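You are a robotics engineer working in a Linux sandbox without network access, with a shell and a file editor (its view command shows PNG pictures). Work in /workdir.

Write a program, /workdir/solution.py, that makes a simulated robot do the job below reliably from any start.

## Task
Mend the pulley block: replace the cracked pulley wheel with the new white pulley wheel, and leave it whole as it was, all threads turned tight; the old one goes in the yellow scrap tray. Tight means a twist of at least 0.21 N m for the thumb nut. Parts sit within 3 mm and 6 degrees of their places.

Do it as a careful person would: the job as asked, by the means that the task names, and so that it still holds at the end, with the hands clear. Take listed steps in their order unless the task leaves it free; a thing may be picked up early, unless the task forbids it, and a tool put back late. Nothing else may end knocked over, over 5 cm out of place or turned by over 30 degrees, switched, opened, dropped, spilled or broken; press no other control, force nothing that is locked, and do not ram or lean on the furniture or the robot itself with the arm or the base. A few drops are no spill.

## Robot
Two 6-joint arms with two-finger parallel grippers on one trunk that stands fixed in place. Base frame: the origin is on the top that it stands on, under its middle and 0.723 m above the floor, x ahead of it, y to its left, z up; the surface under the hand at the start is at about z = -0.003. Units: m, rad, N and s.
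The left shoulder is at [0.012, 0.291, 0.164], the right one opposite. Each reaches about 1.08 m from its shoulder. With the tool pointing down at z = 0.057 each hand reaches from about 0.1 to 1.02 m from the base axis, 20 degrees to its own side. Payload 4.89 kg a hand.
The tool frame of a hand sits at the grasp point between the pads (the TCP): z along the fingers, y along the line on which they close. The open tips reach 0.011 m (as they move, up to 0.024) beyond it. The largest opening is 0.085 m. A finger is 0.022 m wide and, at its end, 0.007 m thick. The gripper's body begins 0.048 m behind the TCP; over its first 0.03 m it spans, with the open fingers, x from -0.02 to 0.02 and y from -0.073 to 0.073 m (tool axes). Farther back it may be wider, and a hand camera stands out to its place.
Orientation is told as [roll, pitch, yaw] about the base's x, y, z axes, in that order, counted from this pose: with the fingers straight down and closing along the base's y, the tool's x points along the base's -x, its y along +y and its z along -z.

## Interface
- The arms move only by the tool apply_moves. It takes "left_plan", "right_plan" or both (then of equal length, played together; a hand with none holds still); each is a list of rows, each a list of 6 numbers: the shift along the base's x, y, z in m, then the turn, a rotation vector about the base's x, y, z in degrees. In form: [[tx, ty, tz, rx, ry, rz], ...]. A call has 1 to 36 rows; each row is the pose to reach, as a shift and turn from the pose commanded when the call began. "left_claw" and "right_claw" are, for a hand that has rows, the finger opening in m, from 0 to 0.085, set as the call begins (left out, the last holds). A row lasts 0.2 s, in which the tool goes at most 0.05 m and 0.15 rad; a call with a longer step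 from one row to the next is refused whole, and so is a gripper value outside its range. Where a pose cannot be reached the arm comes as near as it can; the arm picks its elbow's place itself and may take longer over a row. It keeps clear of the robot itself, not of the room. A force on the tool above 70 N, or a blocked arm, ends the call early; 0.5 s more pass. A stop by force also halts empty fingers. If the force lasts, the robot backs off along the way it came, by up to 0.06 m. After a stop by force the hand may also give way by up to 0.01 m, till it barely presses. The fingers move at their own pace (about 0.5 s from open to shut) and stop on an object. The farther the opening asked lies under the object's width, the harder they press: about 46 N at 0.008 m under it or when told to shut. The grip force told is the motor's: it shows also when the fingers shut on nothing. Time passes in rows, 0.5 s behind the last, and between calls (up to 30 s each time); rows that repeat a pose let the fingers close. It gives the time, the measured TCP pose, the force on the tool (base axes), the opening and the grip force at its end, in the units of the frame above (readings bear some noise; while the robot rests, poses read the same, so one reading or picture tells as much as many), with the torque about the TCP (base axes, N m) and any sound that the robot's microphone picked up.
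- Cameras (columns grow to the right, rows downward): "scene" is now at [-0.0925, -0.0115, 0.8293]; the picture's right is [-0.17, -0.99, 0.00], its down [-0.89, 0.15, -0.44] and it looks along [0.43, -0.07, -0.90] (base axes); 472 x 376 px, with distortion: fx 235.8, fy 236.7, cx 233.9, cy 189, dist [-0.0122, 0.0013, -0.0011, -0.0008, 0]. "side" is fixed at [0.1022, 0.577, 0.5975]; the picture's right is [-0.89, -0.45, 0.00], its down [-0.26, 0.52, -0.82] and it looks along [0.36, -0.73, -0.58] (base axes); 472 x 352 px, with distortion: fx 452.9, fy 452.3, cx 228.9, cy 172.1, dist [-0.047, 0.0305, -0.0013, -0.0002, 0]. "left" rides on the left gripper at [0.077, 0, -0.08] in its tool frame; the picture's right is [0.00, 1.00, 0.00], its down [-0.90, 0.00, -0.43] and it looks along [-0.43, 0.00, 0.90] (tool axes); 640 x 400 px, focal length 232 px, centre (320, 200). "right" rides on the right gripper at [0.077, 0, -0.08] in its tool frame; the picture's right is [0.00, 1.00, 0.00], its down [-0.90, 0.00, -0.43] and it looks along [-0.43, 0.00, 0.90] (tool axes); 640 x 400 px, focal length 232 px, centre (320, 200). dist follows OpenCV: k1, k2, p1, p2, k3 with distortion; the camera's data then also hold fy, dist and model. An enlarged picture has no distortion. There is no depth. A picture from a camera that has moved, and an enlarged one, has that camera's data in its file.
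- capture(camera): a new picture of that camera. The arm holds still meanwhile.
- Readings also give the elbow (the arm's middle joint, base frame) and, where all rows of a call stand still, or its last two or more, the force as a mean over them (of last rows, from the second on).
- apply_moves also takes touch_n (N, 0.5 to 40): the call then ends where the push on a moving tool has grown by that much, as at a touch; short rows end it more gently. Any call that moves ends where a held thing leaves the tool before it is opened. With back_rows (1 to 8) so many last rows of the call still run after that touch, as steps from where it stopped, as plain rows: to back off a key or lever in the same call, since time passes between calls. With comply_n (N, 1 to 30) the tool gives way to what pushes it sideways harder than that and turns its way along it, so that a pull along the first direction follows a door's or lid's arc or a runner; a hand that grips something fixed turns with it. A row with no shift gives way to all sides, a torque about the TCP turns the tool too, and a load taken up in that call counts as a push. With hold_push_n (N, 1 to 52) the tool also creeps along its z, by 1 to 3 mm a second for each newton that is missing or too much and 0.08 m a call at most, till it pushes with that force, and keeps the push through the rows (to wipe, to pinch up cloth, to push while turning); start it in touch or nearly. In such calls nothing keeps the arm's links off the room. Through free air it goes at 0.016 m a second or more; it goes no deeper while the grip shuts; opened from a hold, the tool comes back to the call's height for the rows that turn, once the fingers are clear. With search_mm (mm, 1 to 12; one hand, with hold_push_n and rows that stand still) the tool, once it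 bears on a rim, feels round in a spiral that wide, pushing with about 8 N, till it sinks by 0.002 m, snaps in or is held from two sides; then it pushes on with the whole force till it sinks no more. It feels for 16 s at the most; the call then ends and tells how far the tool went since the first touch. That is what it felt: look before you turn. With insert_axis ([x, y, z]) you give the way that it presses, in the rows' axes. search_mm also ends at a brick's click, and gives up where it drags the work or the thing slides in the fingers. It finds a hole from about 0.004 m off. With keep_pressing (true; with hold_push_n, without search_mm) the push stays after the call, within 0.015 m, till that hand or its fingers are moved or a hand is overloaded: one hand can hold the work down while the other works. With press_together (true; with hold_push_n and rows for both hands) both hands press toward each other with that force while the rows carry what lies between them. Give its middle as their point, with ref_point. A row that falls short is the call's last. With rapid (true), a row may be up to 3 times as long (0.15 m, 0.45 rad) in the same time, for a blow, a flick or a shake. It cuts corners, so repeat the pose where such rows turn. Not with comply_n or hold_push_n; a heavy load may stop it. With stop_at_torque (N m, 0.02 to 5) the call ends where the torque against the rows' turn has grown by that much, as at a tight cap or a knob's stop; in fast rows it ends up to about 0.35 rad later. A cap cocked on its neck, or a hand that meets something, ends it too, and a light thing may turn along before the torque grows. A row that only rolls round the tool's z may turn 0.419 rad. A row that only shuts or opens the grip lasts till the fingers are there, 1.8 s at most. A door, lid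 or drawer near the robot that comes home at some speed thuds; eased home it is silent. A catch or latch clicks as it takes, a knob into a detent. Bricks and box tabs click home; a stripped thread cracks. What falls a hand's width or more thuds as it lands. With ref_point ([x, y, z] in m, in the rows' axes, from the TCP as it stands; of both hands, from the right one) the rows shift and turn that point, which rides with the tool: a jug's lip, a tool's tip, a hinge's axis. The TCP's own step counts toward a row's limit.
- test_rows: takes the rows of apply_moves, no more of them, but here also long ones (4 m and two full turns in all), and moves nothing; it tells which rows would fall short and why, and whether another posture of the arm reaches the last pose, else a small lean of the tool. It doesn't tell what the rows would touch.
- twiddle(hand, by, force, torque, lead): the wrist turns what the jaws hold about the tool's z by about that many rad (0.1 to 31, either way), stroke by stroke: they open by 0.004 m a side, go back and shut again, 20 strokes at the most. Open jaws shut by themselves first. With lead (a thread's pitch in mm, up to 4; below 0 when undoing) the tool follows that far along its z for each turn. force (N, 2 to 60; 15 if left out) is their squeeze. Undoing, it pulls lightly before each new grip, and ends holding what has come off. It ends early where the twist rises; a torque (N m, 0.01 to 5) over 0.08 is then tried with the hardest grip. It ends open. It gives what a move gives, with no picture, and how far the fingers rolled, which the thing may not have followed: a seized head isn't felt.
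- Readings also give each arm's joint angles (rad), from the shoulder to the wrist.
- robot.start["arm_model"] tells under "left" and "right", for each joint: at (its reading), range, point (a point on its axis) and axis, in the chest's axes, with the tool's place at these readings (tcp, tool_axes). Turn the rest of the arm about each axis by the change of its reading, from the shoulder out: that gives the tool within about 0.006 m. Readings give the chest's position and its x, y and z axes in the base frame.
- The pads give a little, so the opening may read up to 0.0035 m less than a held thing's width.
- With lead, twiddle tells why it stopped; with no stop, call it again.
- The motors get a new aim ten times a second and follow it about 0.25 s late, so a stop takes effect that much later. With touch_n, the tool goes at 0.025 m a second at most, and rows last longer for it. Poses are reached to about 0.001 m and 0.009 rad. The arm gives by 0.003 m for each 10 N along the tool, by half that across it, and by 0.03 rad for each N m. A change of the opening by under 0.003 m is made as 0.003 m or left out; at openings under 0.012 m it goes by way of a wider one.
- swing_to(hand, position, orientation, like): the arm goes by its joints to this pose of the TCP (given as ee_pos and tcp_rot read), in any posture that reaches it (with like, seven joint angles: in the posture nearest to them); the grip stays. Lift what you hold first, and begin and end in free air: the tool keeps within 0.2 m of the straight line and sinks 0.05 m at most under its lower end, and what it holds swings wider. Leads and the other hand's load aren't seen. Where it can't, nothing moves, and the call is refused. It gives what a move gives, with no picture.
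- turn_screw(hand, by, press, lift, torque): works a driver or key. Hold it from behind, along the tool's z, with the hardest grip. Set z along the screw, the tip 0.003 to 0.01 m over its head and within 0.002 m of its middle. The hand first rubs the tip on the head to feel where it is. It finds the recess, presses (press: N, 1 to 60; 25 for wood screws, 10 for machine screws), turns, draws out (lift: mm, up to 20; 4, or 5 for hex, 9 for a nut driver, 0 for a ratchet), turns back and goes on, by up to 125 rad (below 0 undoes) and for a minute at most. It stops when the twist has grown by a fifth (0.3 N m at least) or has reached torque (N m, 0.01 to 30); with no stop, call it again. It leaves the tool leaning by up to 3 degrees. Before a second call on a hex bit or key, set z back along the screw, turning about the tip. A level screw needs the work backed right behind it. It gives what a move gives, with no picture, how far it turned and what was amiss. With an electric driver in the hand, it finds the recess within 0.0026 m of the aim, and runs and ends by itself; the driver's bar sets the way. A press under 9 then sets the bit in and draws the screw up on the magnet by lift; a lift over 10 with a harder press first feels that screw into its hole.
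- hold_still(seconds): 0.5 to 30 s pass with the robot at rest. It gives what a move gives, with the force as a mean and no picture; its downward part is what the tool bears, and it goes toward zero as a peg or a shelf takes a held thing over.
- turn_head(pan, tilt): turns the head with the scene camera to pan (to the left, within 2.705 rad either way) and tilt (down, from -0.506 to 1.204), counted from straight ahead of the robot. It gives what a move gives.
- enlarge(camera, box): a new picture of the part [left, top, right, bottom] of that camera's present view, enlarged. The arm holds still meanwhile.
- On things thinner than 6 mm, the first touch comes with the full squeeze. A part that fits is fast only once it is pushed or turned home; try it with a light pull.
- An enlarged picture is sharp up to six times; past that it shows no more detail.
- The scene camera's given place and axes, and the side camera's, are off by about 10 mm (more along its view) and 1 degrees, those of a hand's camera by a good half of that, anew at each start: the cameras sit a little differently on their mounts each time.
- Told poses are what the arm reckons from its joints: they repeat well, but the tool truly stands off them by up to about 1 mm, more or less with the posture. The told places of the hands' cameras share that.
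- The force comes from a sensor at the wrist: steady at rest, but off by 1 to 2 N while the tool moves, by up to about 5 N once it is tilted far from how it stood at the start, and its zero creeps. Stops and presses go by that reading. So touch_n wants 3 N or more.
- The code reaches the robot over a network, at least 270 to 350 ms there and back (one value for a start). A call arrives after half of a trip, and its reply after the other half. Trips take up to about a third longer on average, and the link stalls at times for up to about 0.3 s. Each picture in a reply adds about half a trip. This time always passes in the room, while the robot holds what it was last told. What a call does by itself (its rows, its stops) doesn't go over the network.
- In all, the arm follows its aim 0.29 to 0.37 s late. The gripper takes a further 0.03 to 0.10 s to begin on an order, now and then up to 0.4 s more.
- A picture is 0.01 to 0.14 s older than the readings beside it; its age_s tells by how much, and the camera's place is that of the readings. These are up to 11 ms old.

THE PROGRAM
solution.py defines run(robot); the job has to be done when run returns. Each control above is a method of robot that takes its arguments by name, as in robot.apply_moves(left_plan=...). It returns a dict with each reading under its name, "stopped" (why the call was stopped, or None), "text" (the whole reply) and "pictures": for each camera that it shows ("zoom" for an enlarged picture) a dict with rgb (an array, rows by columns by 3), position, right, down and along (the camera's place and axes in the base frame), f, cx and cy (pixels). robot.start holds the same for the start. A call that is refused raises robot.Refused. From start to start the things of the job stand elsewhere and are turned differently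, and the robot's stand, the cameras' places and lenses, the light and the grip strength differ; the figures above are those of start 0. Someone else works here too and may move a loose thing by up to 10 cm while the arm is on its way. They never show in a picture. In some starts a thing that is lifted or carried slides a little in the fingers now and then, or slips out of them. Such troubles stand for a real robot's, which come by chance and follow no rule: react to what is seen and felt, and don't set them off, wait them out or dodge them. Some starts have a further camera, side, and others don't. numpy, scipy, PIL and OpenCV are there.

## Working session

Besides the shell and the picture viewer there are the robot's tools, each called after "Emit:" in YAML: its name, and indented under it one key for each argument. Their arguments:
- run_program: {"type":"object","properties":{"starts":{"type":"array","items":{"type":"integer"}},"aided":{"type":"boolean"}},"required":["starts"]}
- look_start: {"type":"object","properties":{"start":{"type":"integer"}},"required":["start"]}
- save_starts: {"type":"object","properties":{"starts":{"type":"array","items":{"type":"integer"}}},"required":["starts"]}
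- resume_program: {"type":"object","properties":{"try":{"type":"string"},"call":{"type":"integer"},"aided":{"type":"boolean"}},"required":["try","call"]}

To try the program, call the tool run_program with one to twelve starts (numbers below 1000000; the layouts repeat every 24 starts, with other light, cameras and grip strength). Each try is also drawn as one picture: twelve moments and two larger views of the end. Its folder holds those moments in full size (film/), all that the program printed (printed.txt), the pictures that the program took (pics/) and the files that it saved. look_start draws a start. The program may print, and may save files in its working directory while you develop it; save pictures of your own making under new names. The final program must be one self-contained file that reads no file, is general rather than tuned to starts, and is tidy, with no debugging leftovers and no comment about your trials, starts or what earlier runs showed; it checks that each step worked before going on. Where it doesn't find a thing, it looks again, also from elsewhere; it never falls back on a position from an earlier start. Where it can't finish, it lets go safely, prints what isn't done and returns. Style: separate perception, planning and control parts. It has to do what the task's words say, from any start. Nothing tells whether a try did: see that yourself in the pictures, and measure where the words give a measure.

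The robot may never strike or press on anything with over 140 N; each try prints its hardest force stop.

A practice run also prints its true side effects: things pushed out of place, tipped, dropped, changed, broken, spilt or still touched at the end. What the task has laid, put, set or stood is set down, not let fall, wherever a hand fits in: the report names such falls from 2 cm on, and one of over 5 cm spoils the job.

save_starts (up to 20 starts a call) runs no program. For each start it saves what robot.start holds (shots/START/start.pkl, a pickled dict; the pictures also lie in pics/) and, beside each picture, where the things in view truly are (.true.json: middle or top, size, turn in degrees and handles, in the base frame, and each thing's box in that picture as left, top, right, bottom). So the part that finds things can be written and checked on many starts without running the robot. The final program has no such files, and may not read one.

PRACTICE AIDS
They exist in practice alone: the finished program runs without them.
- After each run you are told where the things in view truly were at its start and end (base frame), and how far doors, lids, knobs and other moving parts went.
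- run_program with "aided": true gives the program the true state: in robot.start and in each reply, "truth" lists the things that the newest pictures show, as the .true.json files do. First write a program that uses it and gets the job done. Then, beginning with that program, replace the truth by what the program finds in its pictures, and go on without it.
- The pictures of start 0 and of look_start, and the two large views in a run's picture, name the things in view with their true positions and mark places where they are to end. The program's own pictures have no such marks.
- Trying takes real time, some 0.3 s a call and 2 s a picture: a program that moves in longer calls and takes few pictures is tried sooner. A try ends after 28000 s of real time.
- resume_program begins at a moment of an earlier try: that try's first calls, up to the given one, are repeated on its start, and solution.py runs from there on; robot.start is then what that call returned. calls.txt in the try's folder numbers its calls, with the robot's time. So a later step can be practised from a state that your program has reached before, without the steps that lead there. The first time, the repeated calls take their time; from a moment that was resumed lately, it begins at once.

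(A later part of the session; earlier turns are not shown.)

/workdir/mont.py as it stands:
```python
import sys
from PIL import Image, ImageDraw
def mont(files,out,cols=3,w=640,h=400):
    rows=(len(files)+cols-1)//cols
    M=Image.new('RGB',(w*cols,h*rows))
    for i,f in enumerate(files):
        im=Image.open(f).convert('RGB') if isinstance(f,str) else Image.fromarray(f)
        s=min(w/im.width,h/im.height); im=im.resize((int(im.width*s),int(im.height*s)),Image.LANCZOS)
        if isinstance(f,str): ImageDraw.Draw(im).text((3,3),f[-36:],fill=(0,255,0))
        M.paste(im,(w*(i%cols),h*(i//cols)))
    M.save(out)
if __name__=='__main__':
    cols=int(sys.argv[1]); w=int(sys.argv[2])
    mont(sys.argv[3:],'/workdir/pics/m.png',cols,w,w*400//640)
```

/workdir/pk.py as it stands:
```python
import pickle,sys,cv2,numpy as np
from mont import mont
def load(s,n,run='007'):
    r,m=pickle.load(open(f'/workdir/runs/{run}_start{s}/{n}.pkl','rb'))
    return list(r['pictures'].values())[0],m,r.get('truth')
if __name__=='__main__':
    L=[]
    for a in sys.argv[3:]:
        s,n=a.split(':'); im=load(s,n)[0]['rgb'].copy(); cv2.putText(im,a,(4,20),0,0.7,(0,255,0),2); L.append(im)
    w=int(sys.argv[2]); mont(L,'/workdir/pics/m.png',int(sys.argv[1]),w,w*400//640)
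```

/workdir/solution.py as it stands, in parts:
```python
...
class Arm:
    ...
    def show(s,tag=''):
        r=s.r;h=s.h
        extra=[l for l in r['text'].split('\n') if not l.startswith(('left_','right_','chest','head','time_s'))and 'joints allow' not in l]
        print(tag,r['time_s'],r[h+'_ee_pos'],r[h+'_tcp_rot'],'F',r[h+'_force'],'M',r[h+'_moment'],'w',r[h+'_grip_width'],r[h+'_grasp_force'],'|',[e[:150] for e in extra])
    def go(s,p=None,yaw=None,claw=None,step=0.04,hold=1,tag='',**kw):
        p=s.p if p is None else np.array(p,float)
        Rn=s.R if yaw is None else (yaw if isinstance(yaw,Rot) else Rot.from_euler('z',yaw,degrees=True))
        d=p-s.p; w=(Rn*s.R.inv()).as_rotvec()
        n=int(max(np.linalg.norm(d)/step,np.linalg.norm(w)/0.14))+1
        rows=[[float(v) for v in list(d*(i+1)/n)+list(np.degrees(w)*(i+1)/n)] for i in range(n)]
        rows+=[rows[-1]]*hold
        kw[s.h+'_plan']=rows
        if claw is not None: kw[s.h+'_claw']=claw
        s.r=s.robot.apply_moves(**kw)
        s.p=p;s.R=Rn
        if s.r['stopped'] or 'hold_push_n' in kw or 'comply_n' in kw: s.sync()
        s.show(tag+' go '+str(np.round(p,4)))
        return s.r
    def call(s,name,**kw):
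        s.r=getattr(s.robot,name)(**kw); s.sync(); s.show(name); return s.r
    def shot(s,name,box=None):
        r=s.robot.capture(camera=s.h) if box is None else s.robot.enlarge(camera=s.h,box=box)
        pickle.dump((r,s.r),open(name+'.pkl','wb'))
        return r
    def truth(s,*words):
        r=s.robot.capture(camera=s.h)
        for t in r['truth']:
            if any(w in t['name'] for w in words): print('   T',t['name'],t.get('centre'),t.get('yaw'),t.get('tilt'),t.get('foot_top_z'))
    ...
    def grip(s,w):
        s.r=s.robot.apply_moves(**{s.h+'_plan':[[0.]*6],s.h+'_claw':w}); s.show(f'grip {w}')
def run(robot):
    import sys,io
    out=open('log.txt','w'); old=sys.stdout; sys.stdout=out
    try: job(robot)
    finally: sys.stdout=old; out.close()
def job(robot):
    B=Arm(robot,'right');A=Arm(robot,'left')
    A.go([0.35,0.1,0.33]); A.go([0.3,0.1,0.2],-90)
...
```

View /workdir/pics/m.png

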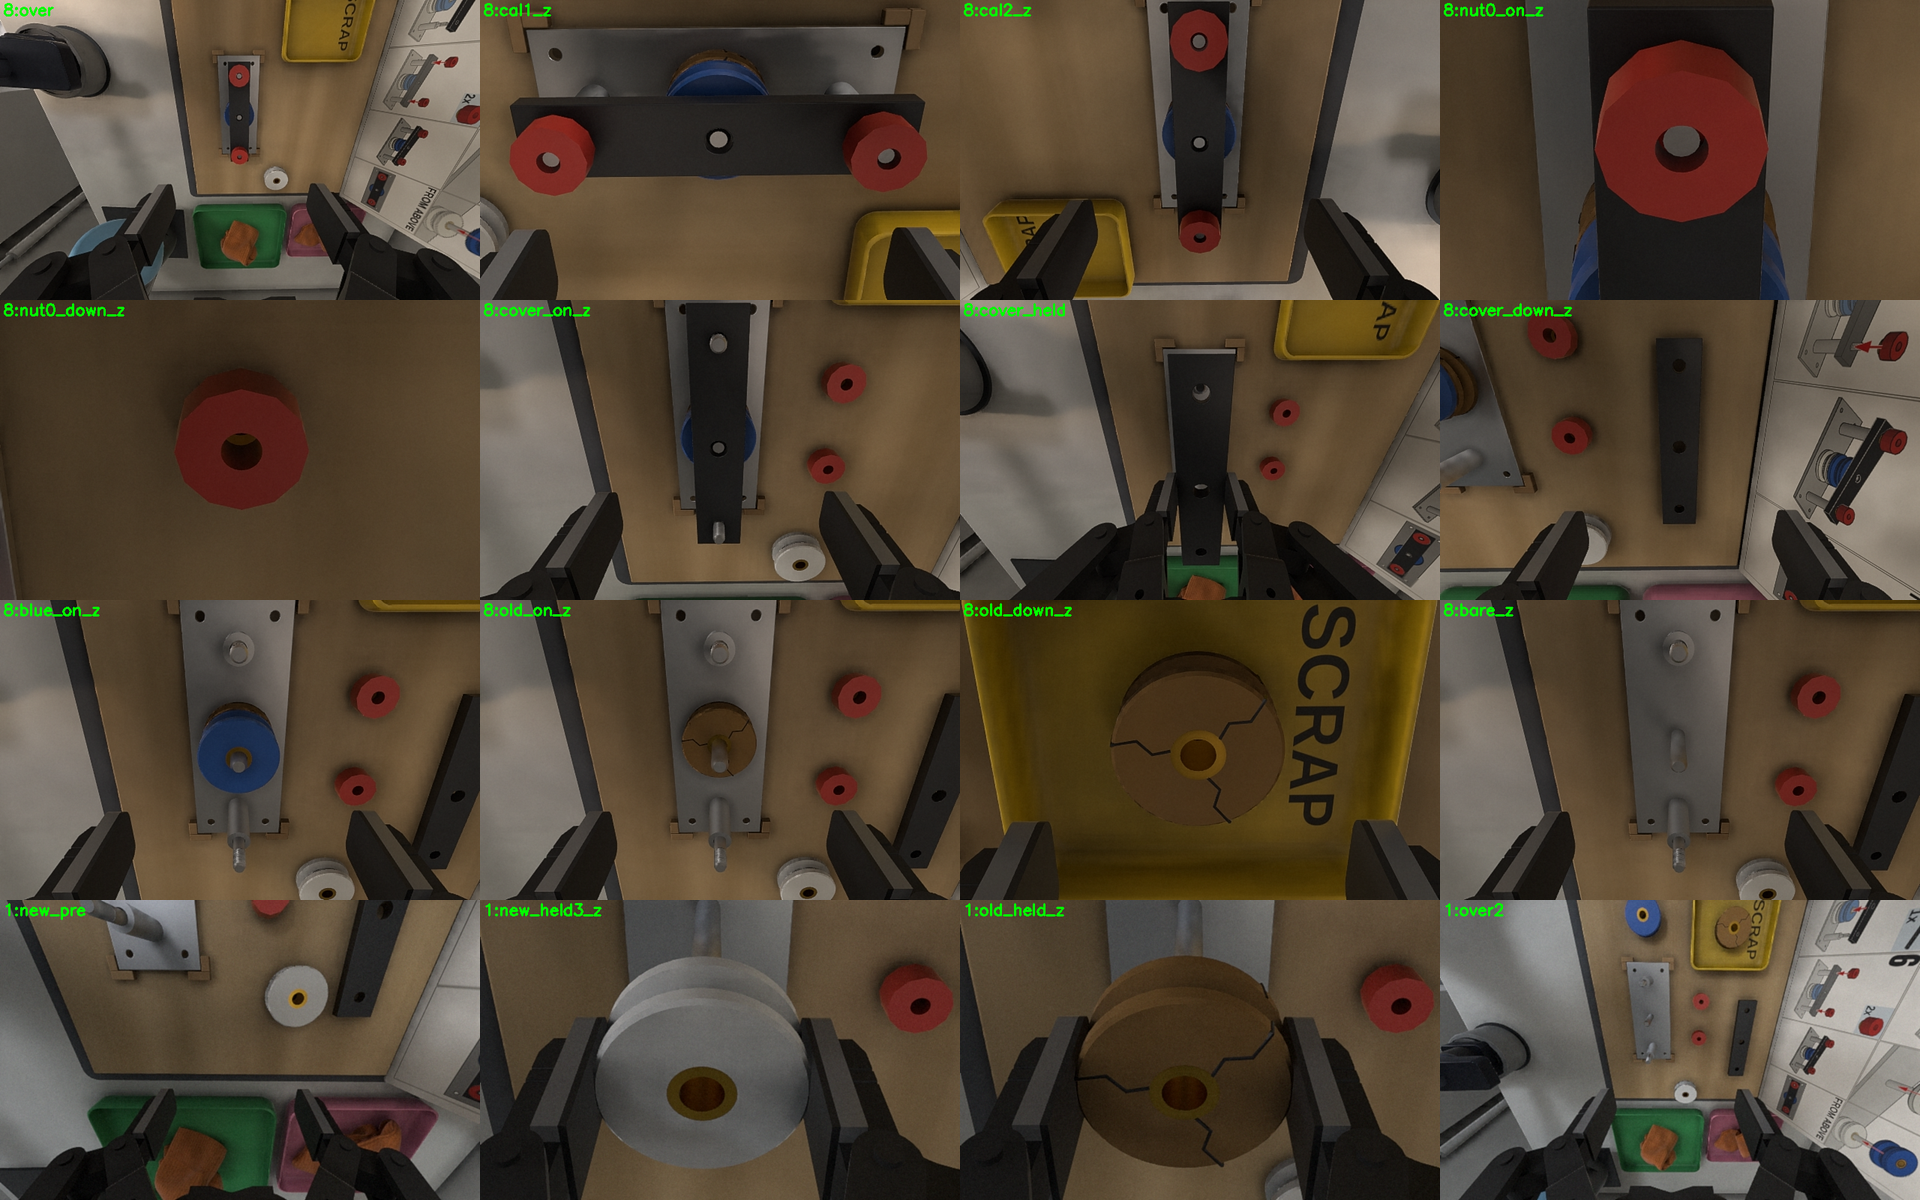

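```bash
cd /workdir; python3 - <<'E'
import pickle,numpy as np
from mont import mont
from pk import load
from scipy.spatial.transform import Rotation as Rot
L=[]
for s in range(24):
    st=pickle.load(open(f'shots/{s}/start.pkl','rb'))
    L.append(st['pictures']['left']['rgb'])
mont(L,'pics/m.png',6,320,200)
D=np.diag([-1,1,-1.])
for s in (1,8):
  st=pickle.load(open(f'shots/{s}/start.pkl','rb'))
  for n in ['start','over','cal0','cal0_z','cal1','cal1_z','cal2','cal2_z','cal3_z','cover_held','cover_held_z']:
    p,m=(st['pictures']['left'],st) if n=='start' else load(s,n)[:2]
    R=Rot.from_euler('xyz',m['left_tcp_rot']).as_matrix()@D
    print(s,n,np.round(R.T@(p['position']-m['left_ee_pos'])*1000,1),np.round(R.T@p['along'],4),np.round(R.T@p['right'],4),p['position'],p['f'],p['cx'],p['cy'])
E
```

```text
1 start [ 77.3  -0.8 -81.2] [-4.324e-01  5.000e-04  9.017e-01] [ 5.e-04  1.e+00 -4.e-04] [0.5472 0.4286 0.374 ] 232.3 320.0 200.0
1 over [ 77.6  -0.7 -81.3] [-0.4306  0.0016  0.9025] [ 0.0011  1.     -0.0014] [0.3231 0.137  0.3373] 232.3 320.0 200.0
1 cal0 [ 76.9  -0.6 -81.4] [-0.4288  0.0012  0.9034] [-3.0e-04  1.0e+00 -1.5e-03] [0.3235 0.1377 0.2673] 232.3 320.0 200.0
1 cal0_z [ 76.9  -0.6 -81.4] [-0.4288  0.0012  0.9034] [-3.0e-04  1.0e+00 -1.5e-03] [0.3235 0.1377 0.2673] 451.9 321.0 236.0
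1 cal1 [ 77.4  -1.1 -81.1] [-4.337e-01  6.000e-04  9.011e-01] [-3.e-04  1.e+00 -9.e-04] [0.2451 0.0621 0.2226] 232.3 320.0 200.0
1 cal1_z [ 77.4  -1.1 -81.1] [-4.337e-01  6.000e-04  9.011e-01] [-4.e-04  1.e+00 -9.e-04] [0.2451 0.0621 0.2226] 580.8 318.8 195.0
1 cal2 [ 77.3  -0.8 -81.2] [-0.4309 -0.0015  0.9024] [6.e-04 1.e+00 2.e-03] [ 0.3202 -0.0168  0.2223] 232.3 320.0 200.0
1 cal2_z [ 77.3  -0.8 -81.2] [-0.4309 -0.0015  0.9024] [4.0e-04 1.0e+00 1.9e-03] [ 0.3202 -0.0168  0.2223] 365.9 317.6 195.3
1 cal3_z [ 77.1  -1.  -81.1] [-4.285e-01 -7.000e-04  9.035e-01] [0.0022 1.     0.0018] [0.3992 0.0585 0.2221] 580.8 317.5 192.5
1 cover_held [ 77.4  -0.9 -81.3] [-0.4297  0.0023  0.903 ] [-1.0e-04  1.0e+00 -2.4e-03] [0.3235 0.1371 0.2051] 232.3 320.0 200.0
1 cover_held_z [ 77.4  -0.9 -81.3] [-0.4297  0.0023  0.903 ] [-1.0e-04  1.0e+00 -2.5e-03] [0.3235 0.1371 0.2051] 251.2 318.4 183.8
8 start [ 77.3  -0.9 -81.4] [-4.304e-01  6.000e-04  9.027e-01] [ 1.2e-03  1.0e+00 -2.0e-04] [0.4778 0.0851 0.4317] 232.3 320.0 200.0
8 over [ 77.5  -0.7 -81. ] [-0.4319  0.0017  0.9018] [ 2.5000e-03  1.0001e+00 -8.0000e-04] [0.2774 0.0189 0.3398] 232.3 320.0 200.0
8 cal0 [ 77.4  -0.8 -81.4] [-0.4304  0.0012  0.9027] [ 7.e-04  1.e+00 -1.e-03] [0.2777 0.0197 0.2705] 232.3 320.0 200.0
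8 cal0_z [ 77.4  -0.8 -81.4] [-0.4304  0.0012  0.9027] [ 7.e-04  1.e+00 -1.e-03] [0.2777 0.0197 0.2705] 453.3 320.0 236.1
8 cal1 [ 77.4  -1.2 -81.3] [-4.316e-01  7.000e-04  9.021e-01] [2.3e-03 1.0e+00 4.0e-04] [ 0.2074 -0.0646  0.2253] 232.3 320.0 200.0
8 cal1_z [ 77.4  -1.2 -81.3] [-4.316e-01  6.000e-04  9.021e-01] [2.1e-03 1.0e+00 3.0e-04] [ 0.2074 -0.0646  0.2253] 580.8 317.5 192.5
8 cal2 [ 77.3  -0.8 -81.2] [-4.302e-01 -3.000e-04  9.028e-01] [1.1e-03 1.0e+00 8.0e-04] [ 0.2901 -0.1353  0.2251] 232.3 320.0 200.0
8 cal2_z [ 77.4  -0.8 -81.2] [-4.301e-01 -4.000e-04  9.028e-01] [9.e-04 1.e+00 9.e-04] [ 0.2901 -0.1354  0.2251] 367.1 319.2 194.5
8 cal3_z [ 77.6  -0.6 -81.3] [-0.43    0.001   0.9028] [2.8e-03 1.0e+00 2.0e-04] [ 0.3614 -0.0524  0.2252] 580.8 322.5 192.5
8 cover_held [ 77.4  -1.1 -81.3] [-0.4315  0.0019  0.9022] [ 2.5e-03  1.0e+00 -8.0e-04] [0.2772 0.0198 0.2074] 232.3 320.0 200.0
8 cover_held_z [ 77.5  -1.1 -81.3] [-0.4315  0.0018  0.9022] [ 2.5e-03  1.0e+00 -8.0e-04] [0.2772 0.0199 0.2074] 252.5 317.8 182.6
```

View /workdir/pics/m.png

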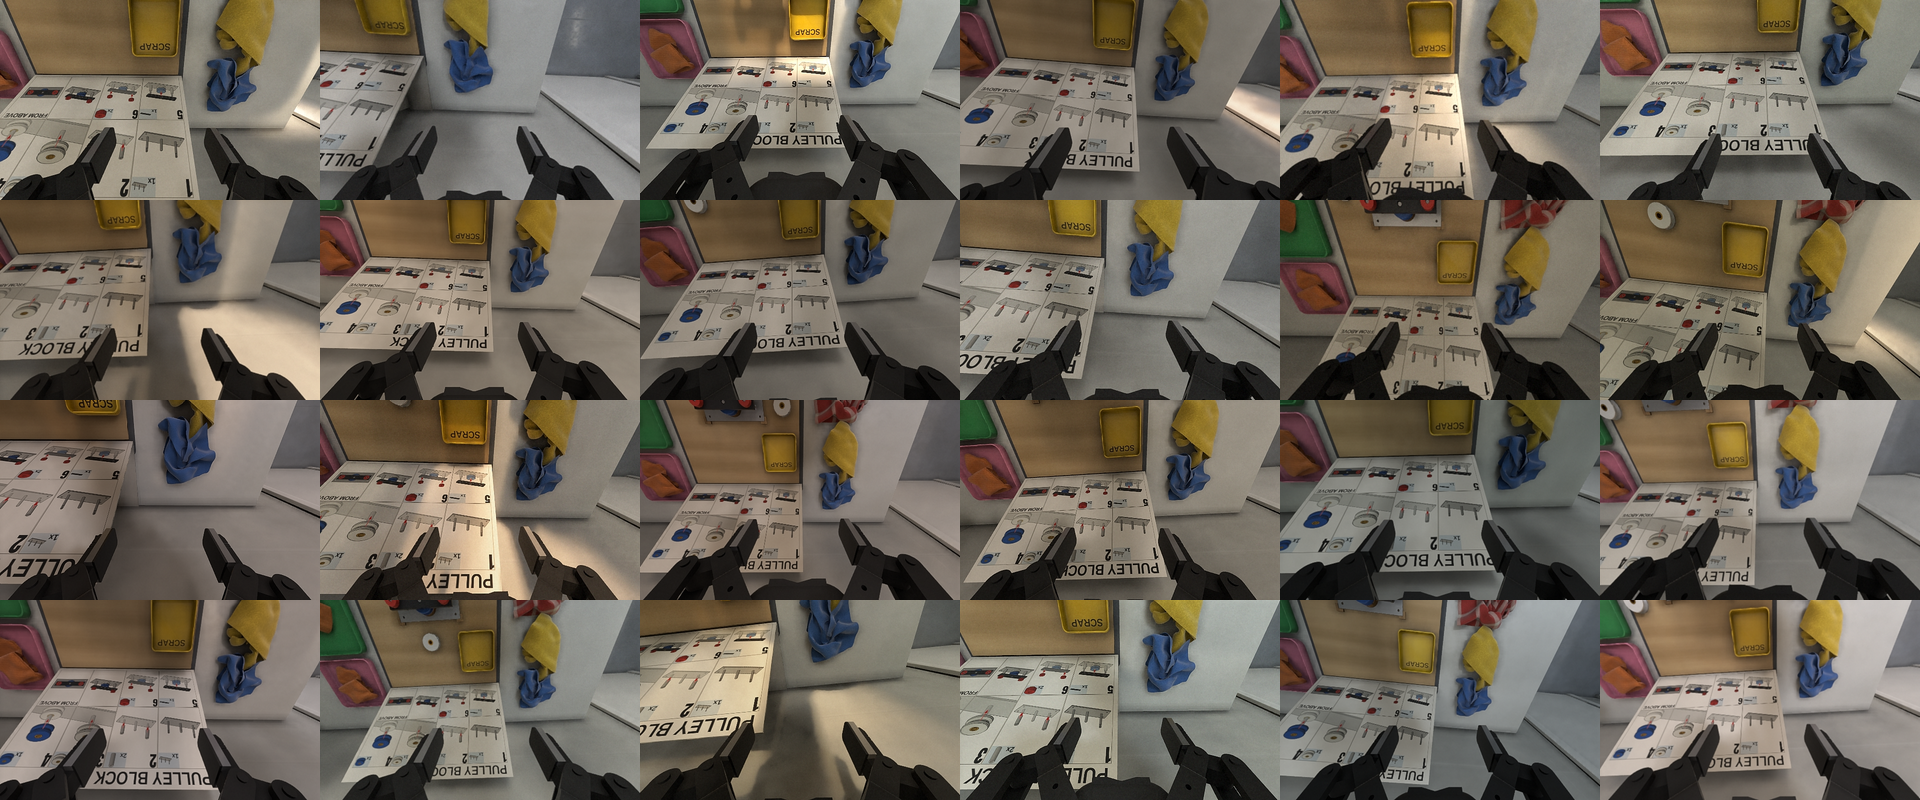

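```bash
cd /workdir; cp runs/007_start8/solution.py exp/collect.py; python3 - <<'E'
s=open('/workdir/exp/collect.py').read()
s=s.replace('''    try: job(robot)
    finally: print('\\n'*1500)''','''    import sys
    out=open('log.txt','w'); old=sys.stdout; sys.stdout=out
    try: job(robot)
    except Lost: print('LOST')
    finally: sys.stdout=old; out.close()
class Lost(Exception): pass''')
s=s.replace('''        s.show(tag+' go '+str(np.round(p,4)))
''','''        s.show(tag+' go '+str(np.round(p,4)))
        if s.r['stopped'] and 'as was asked' not in s.r['stopped'] and 'search_mm' not in kw:
            print('ODD',s.r['text'])
            if not getattr(s,'lost',0):
                s.lost=1; s.shot('lost0'); s.go(s.p+[0,0,0.06]); s.grip(0.085); s.shot('lost1'); s.go(s.p+[0.04,0,0.04]); s.shot('lost2'); s.truth('pulley','nut')
            raise Lost()
''')
open('/workdir/solution.py','w').write(s)
E
```

```text
(no output)
```

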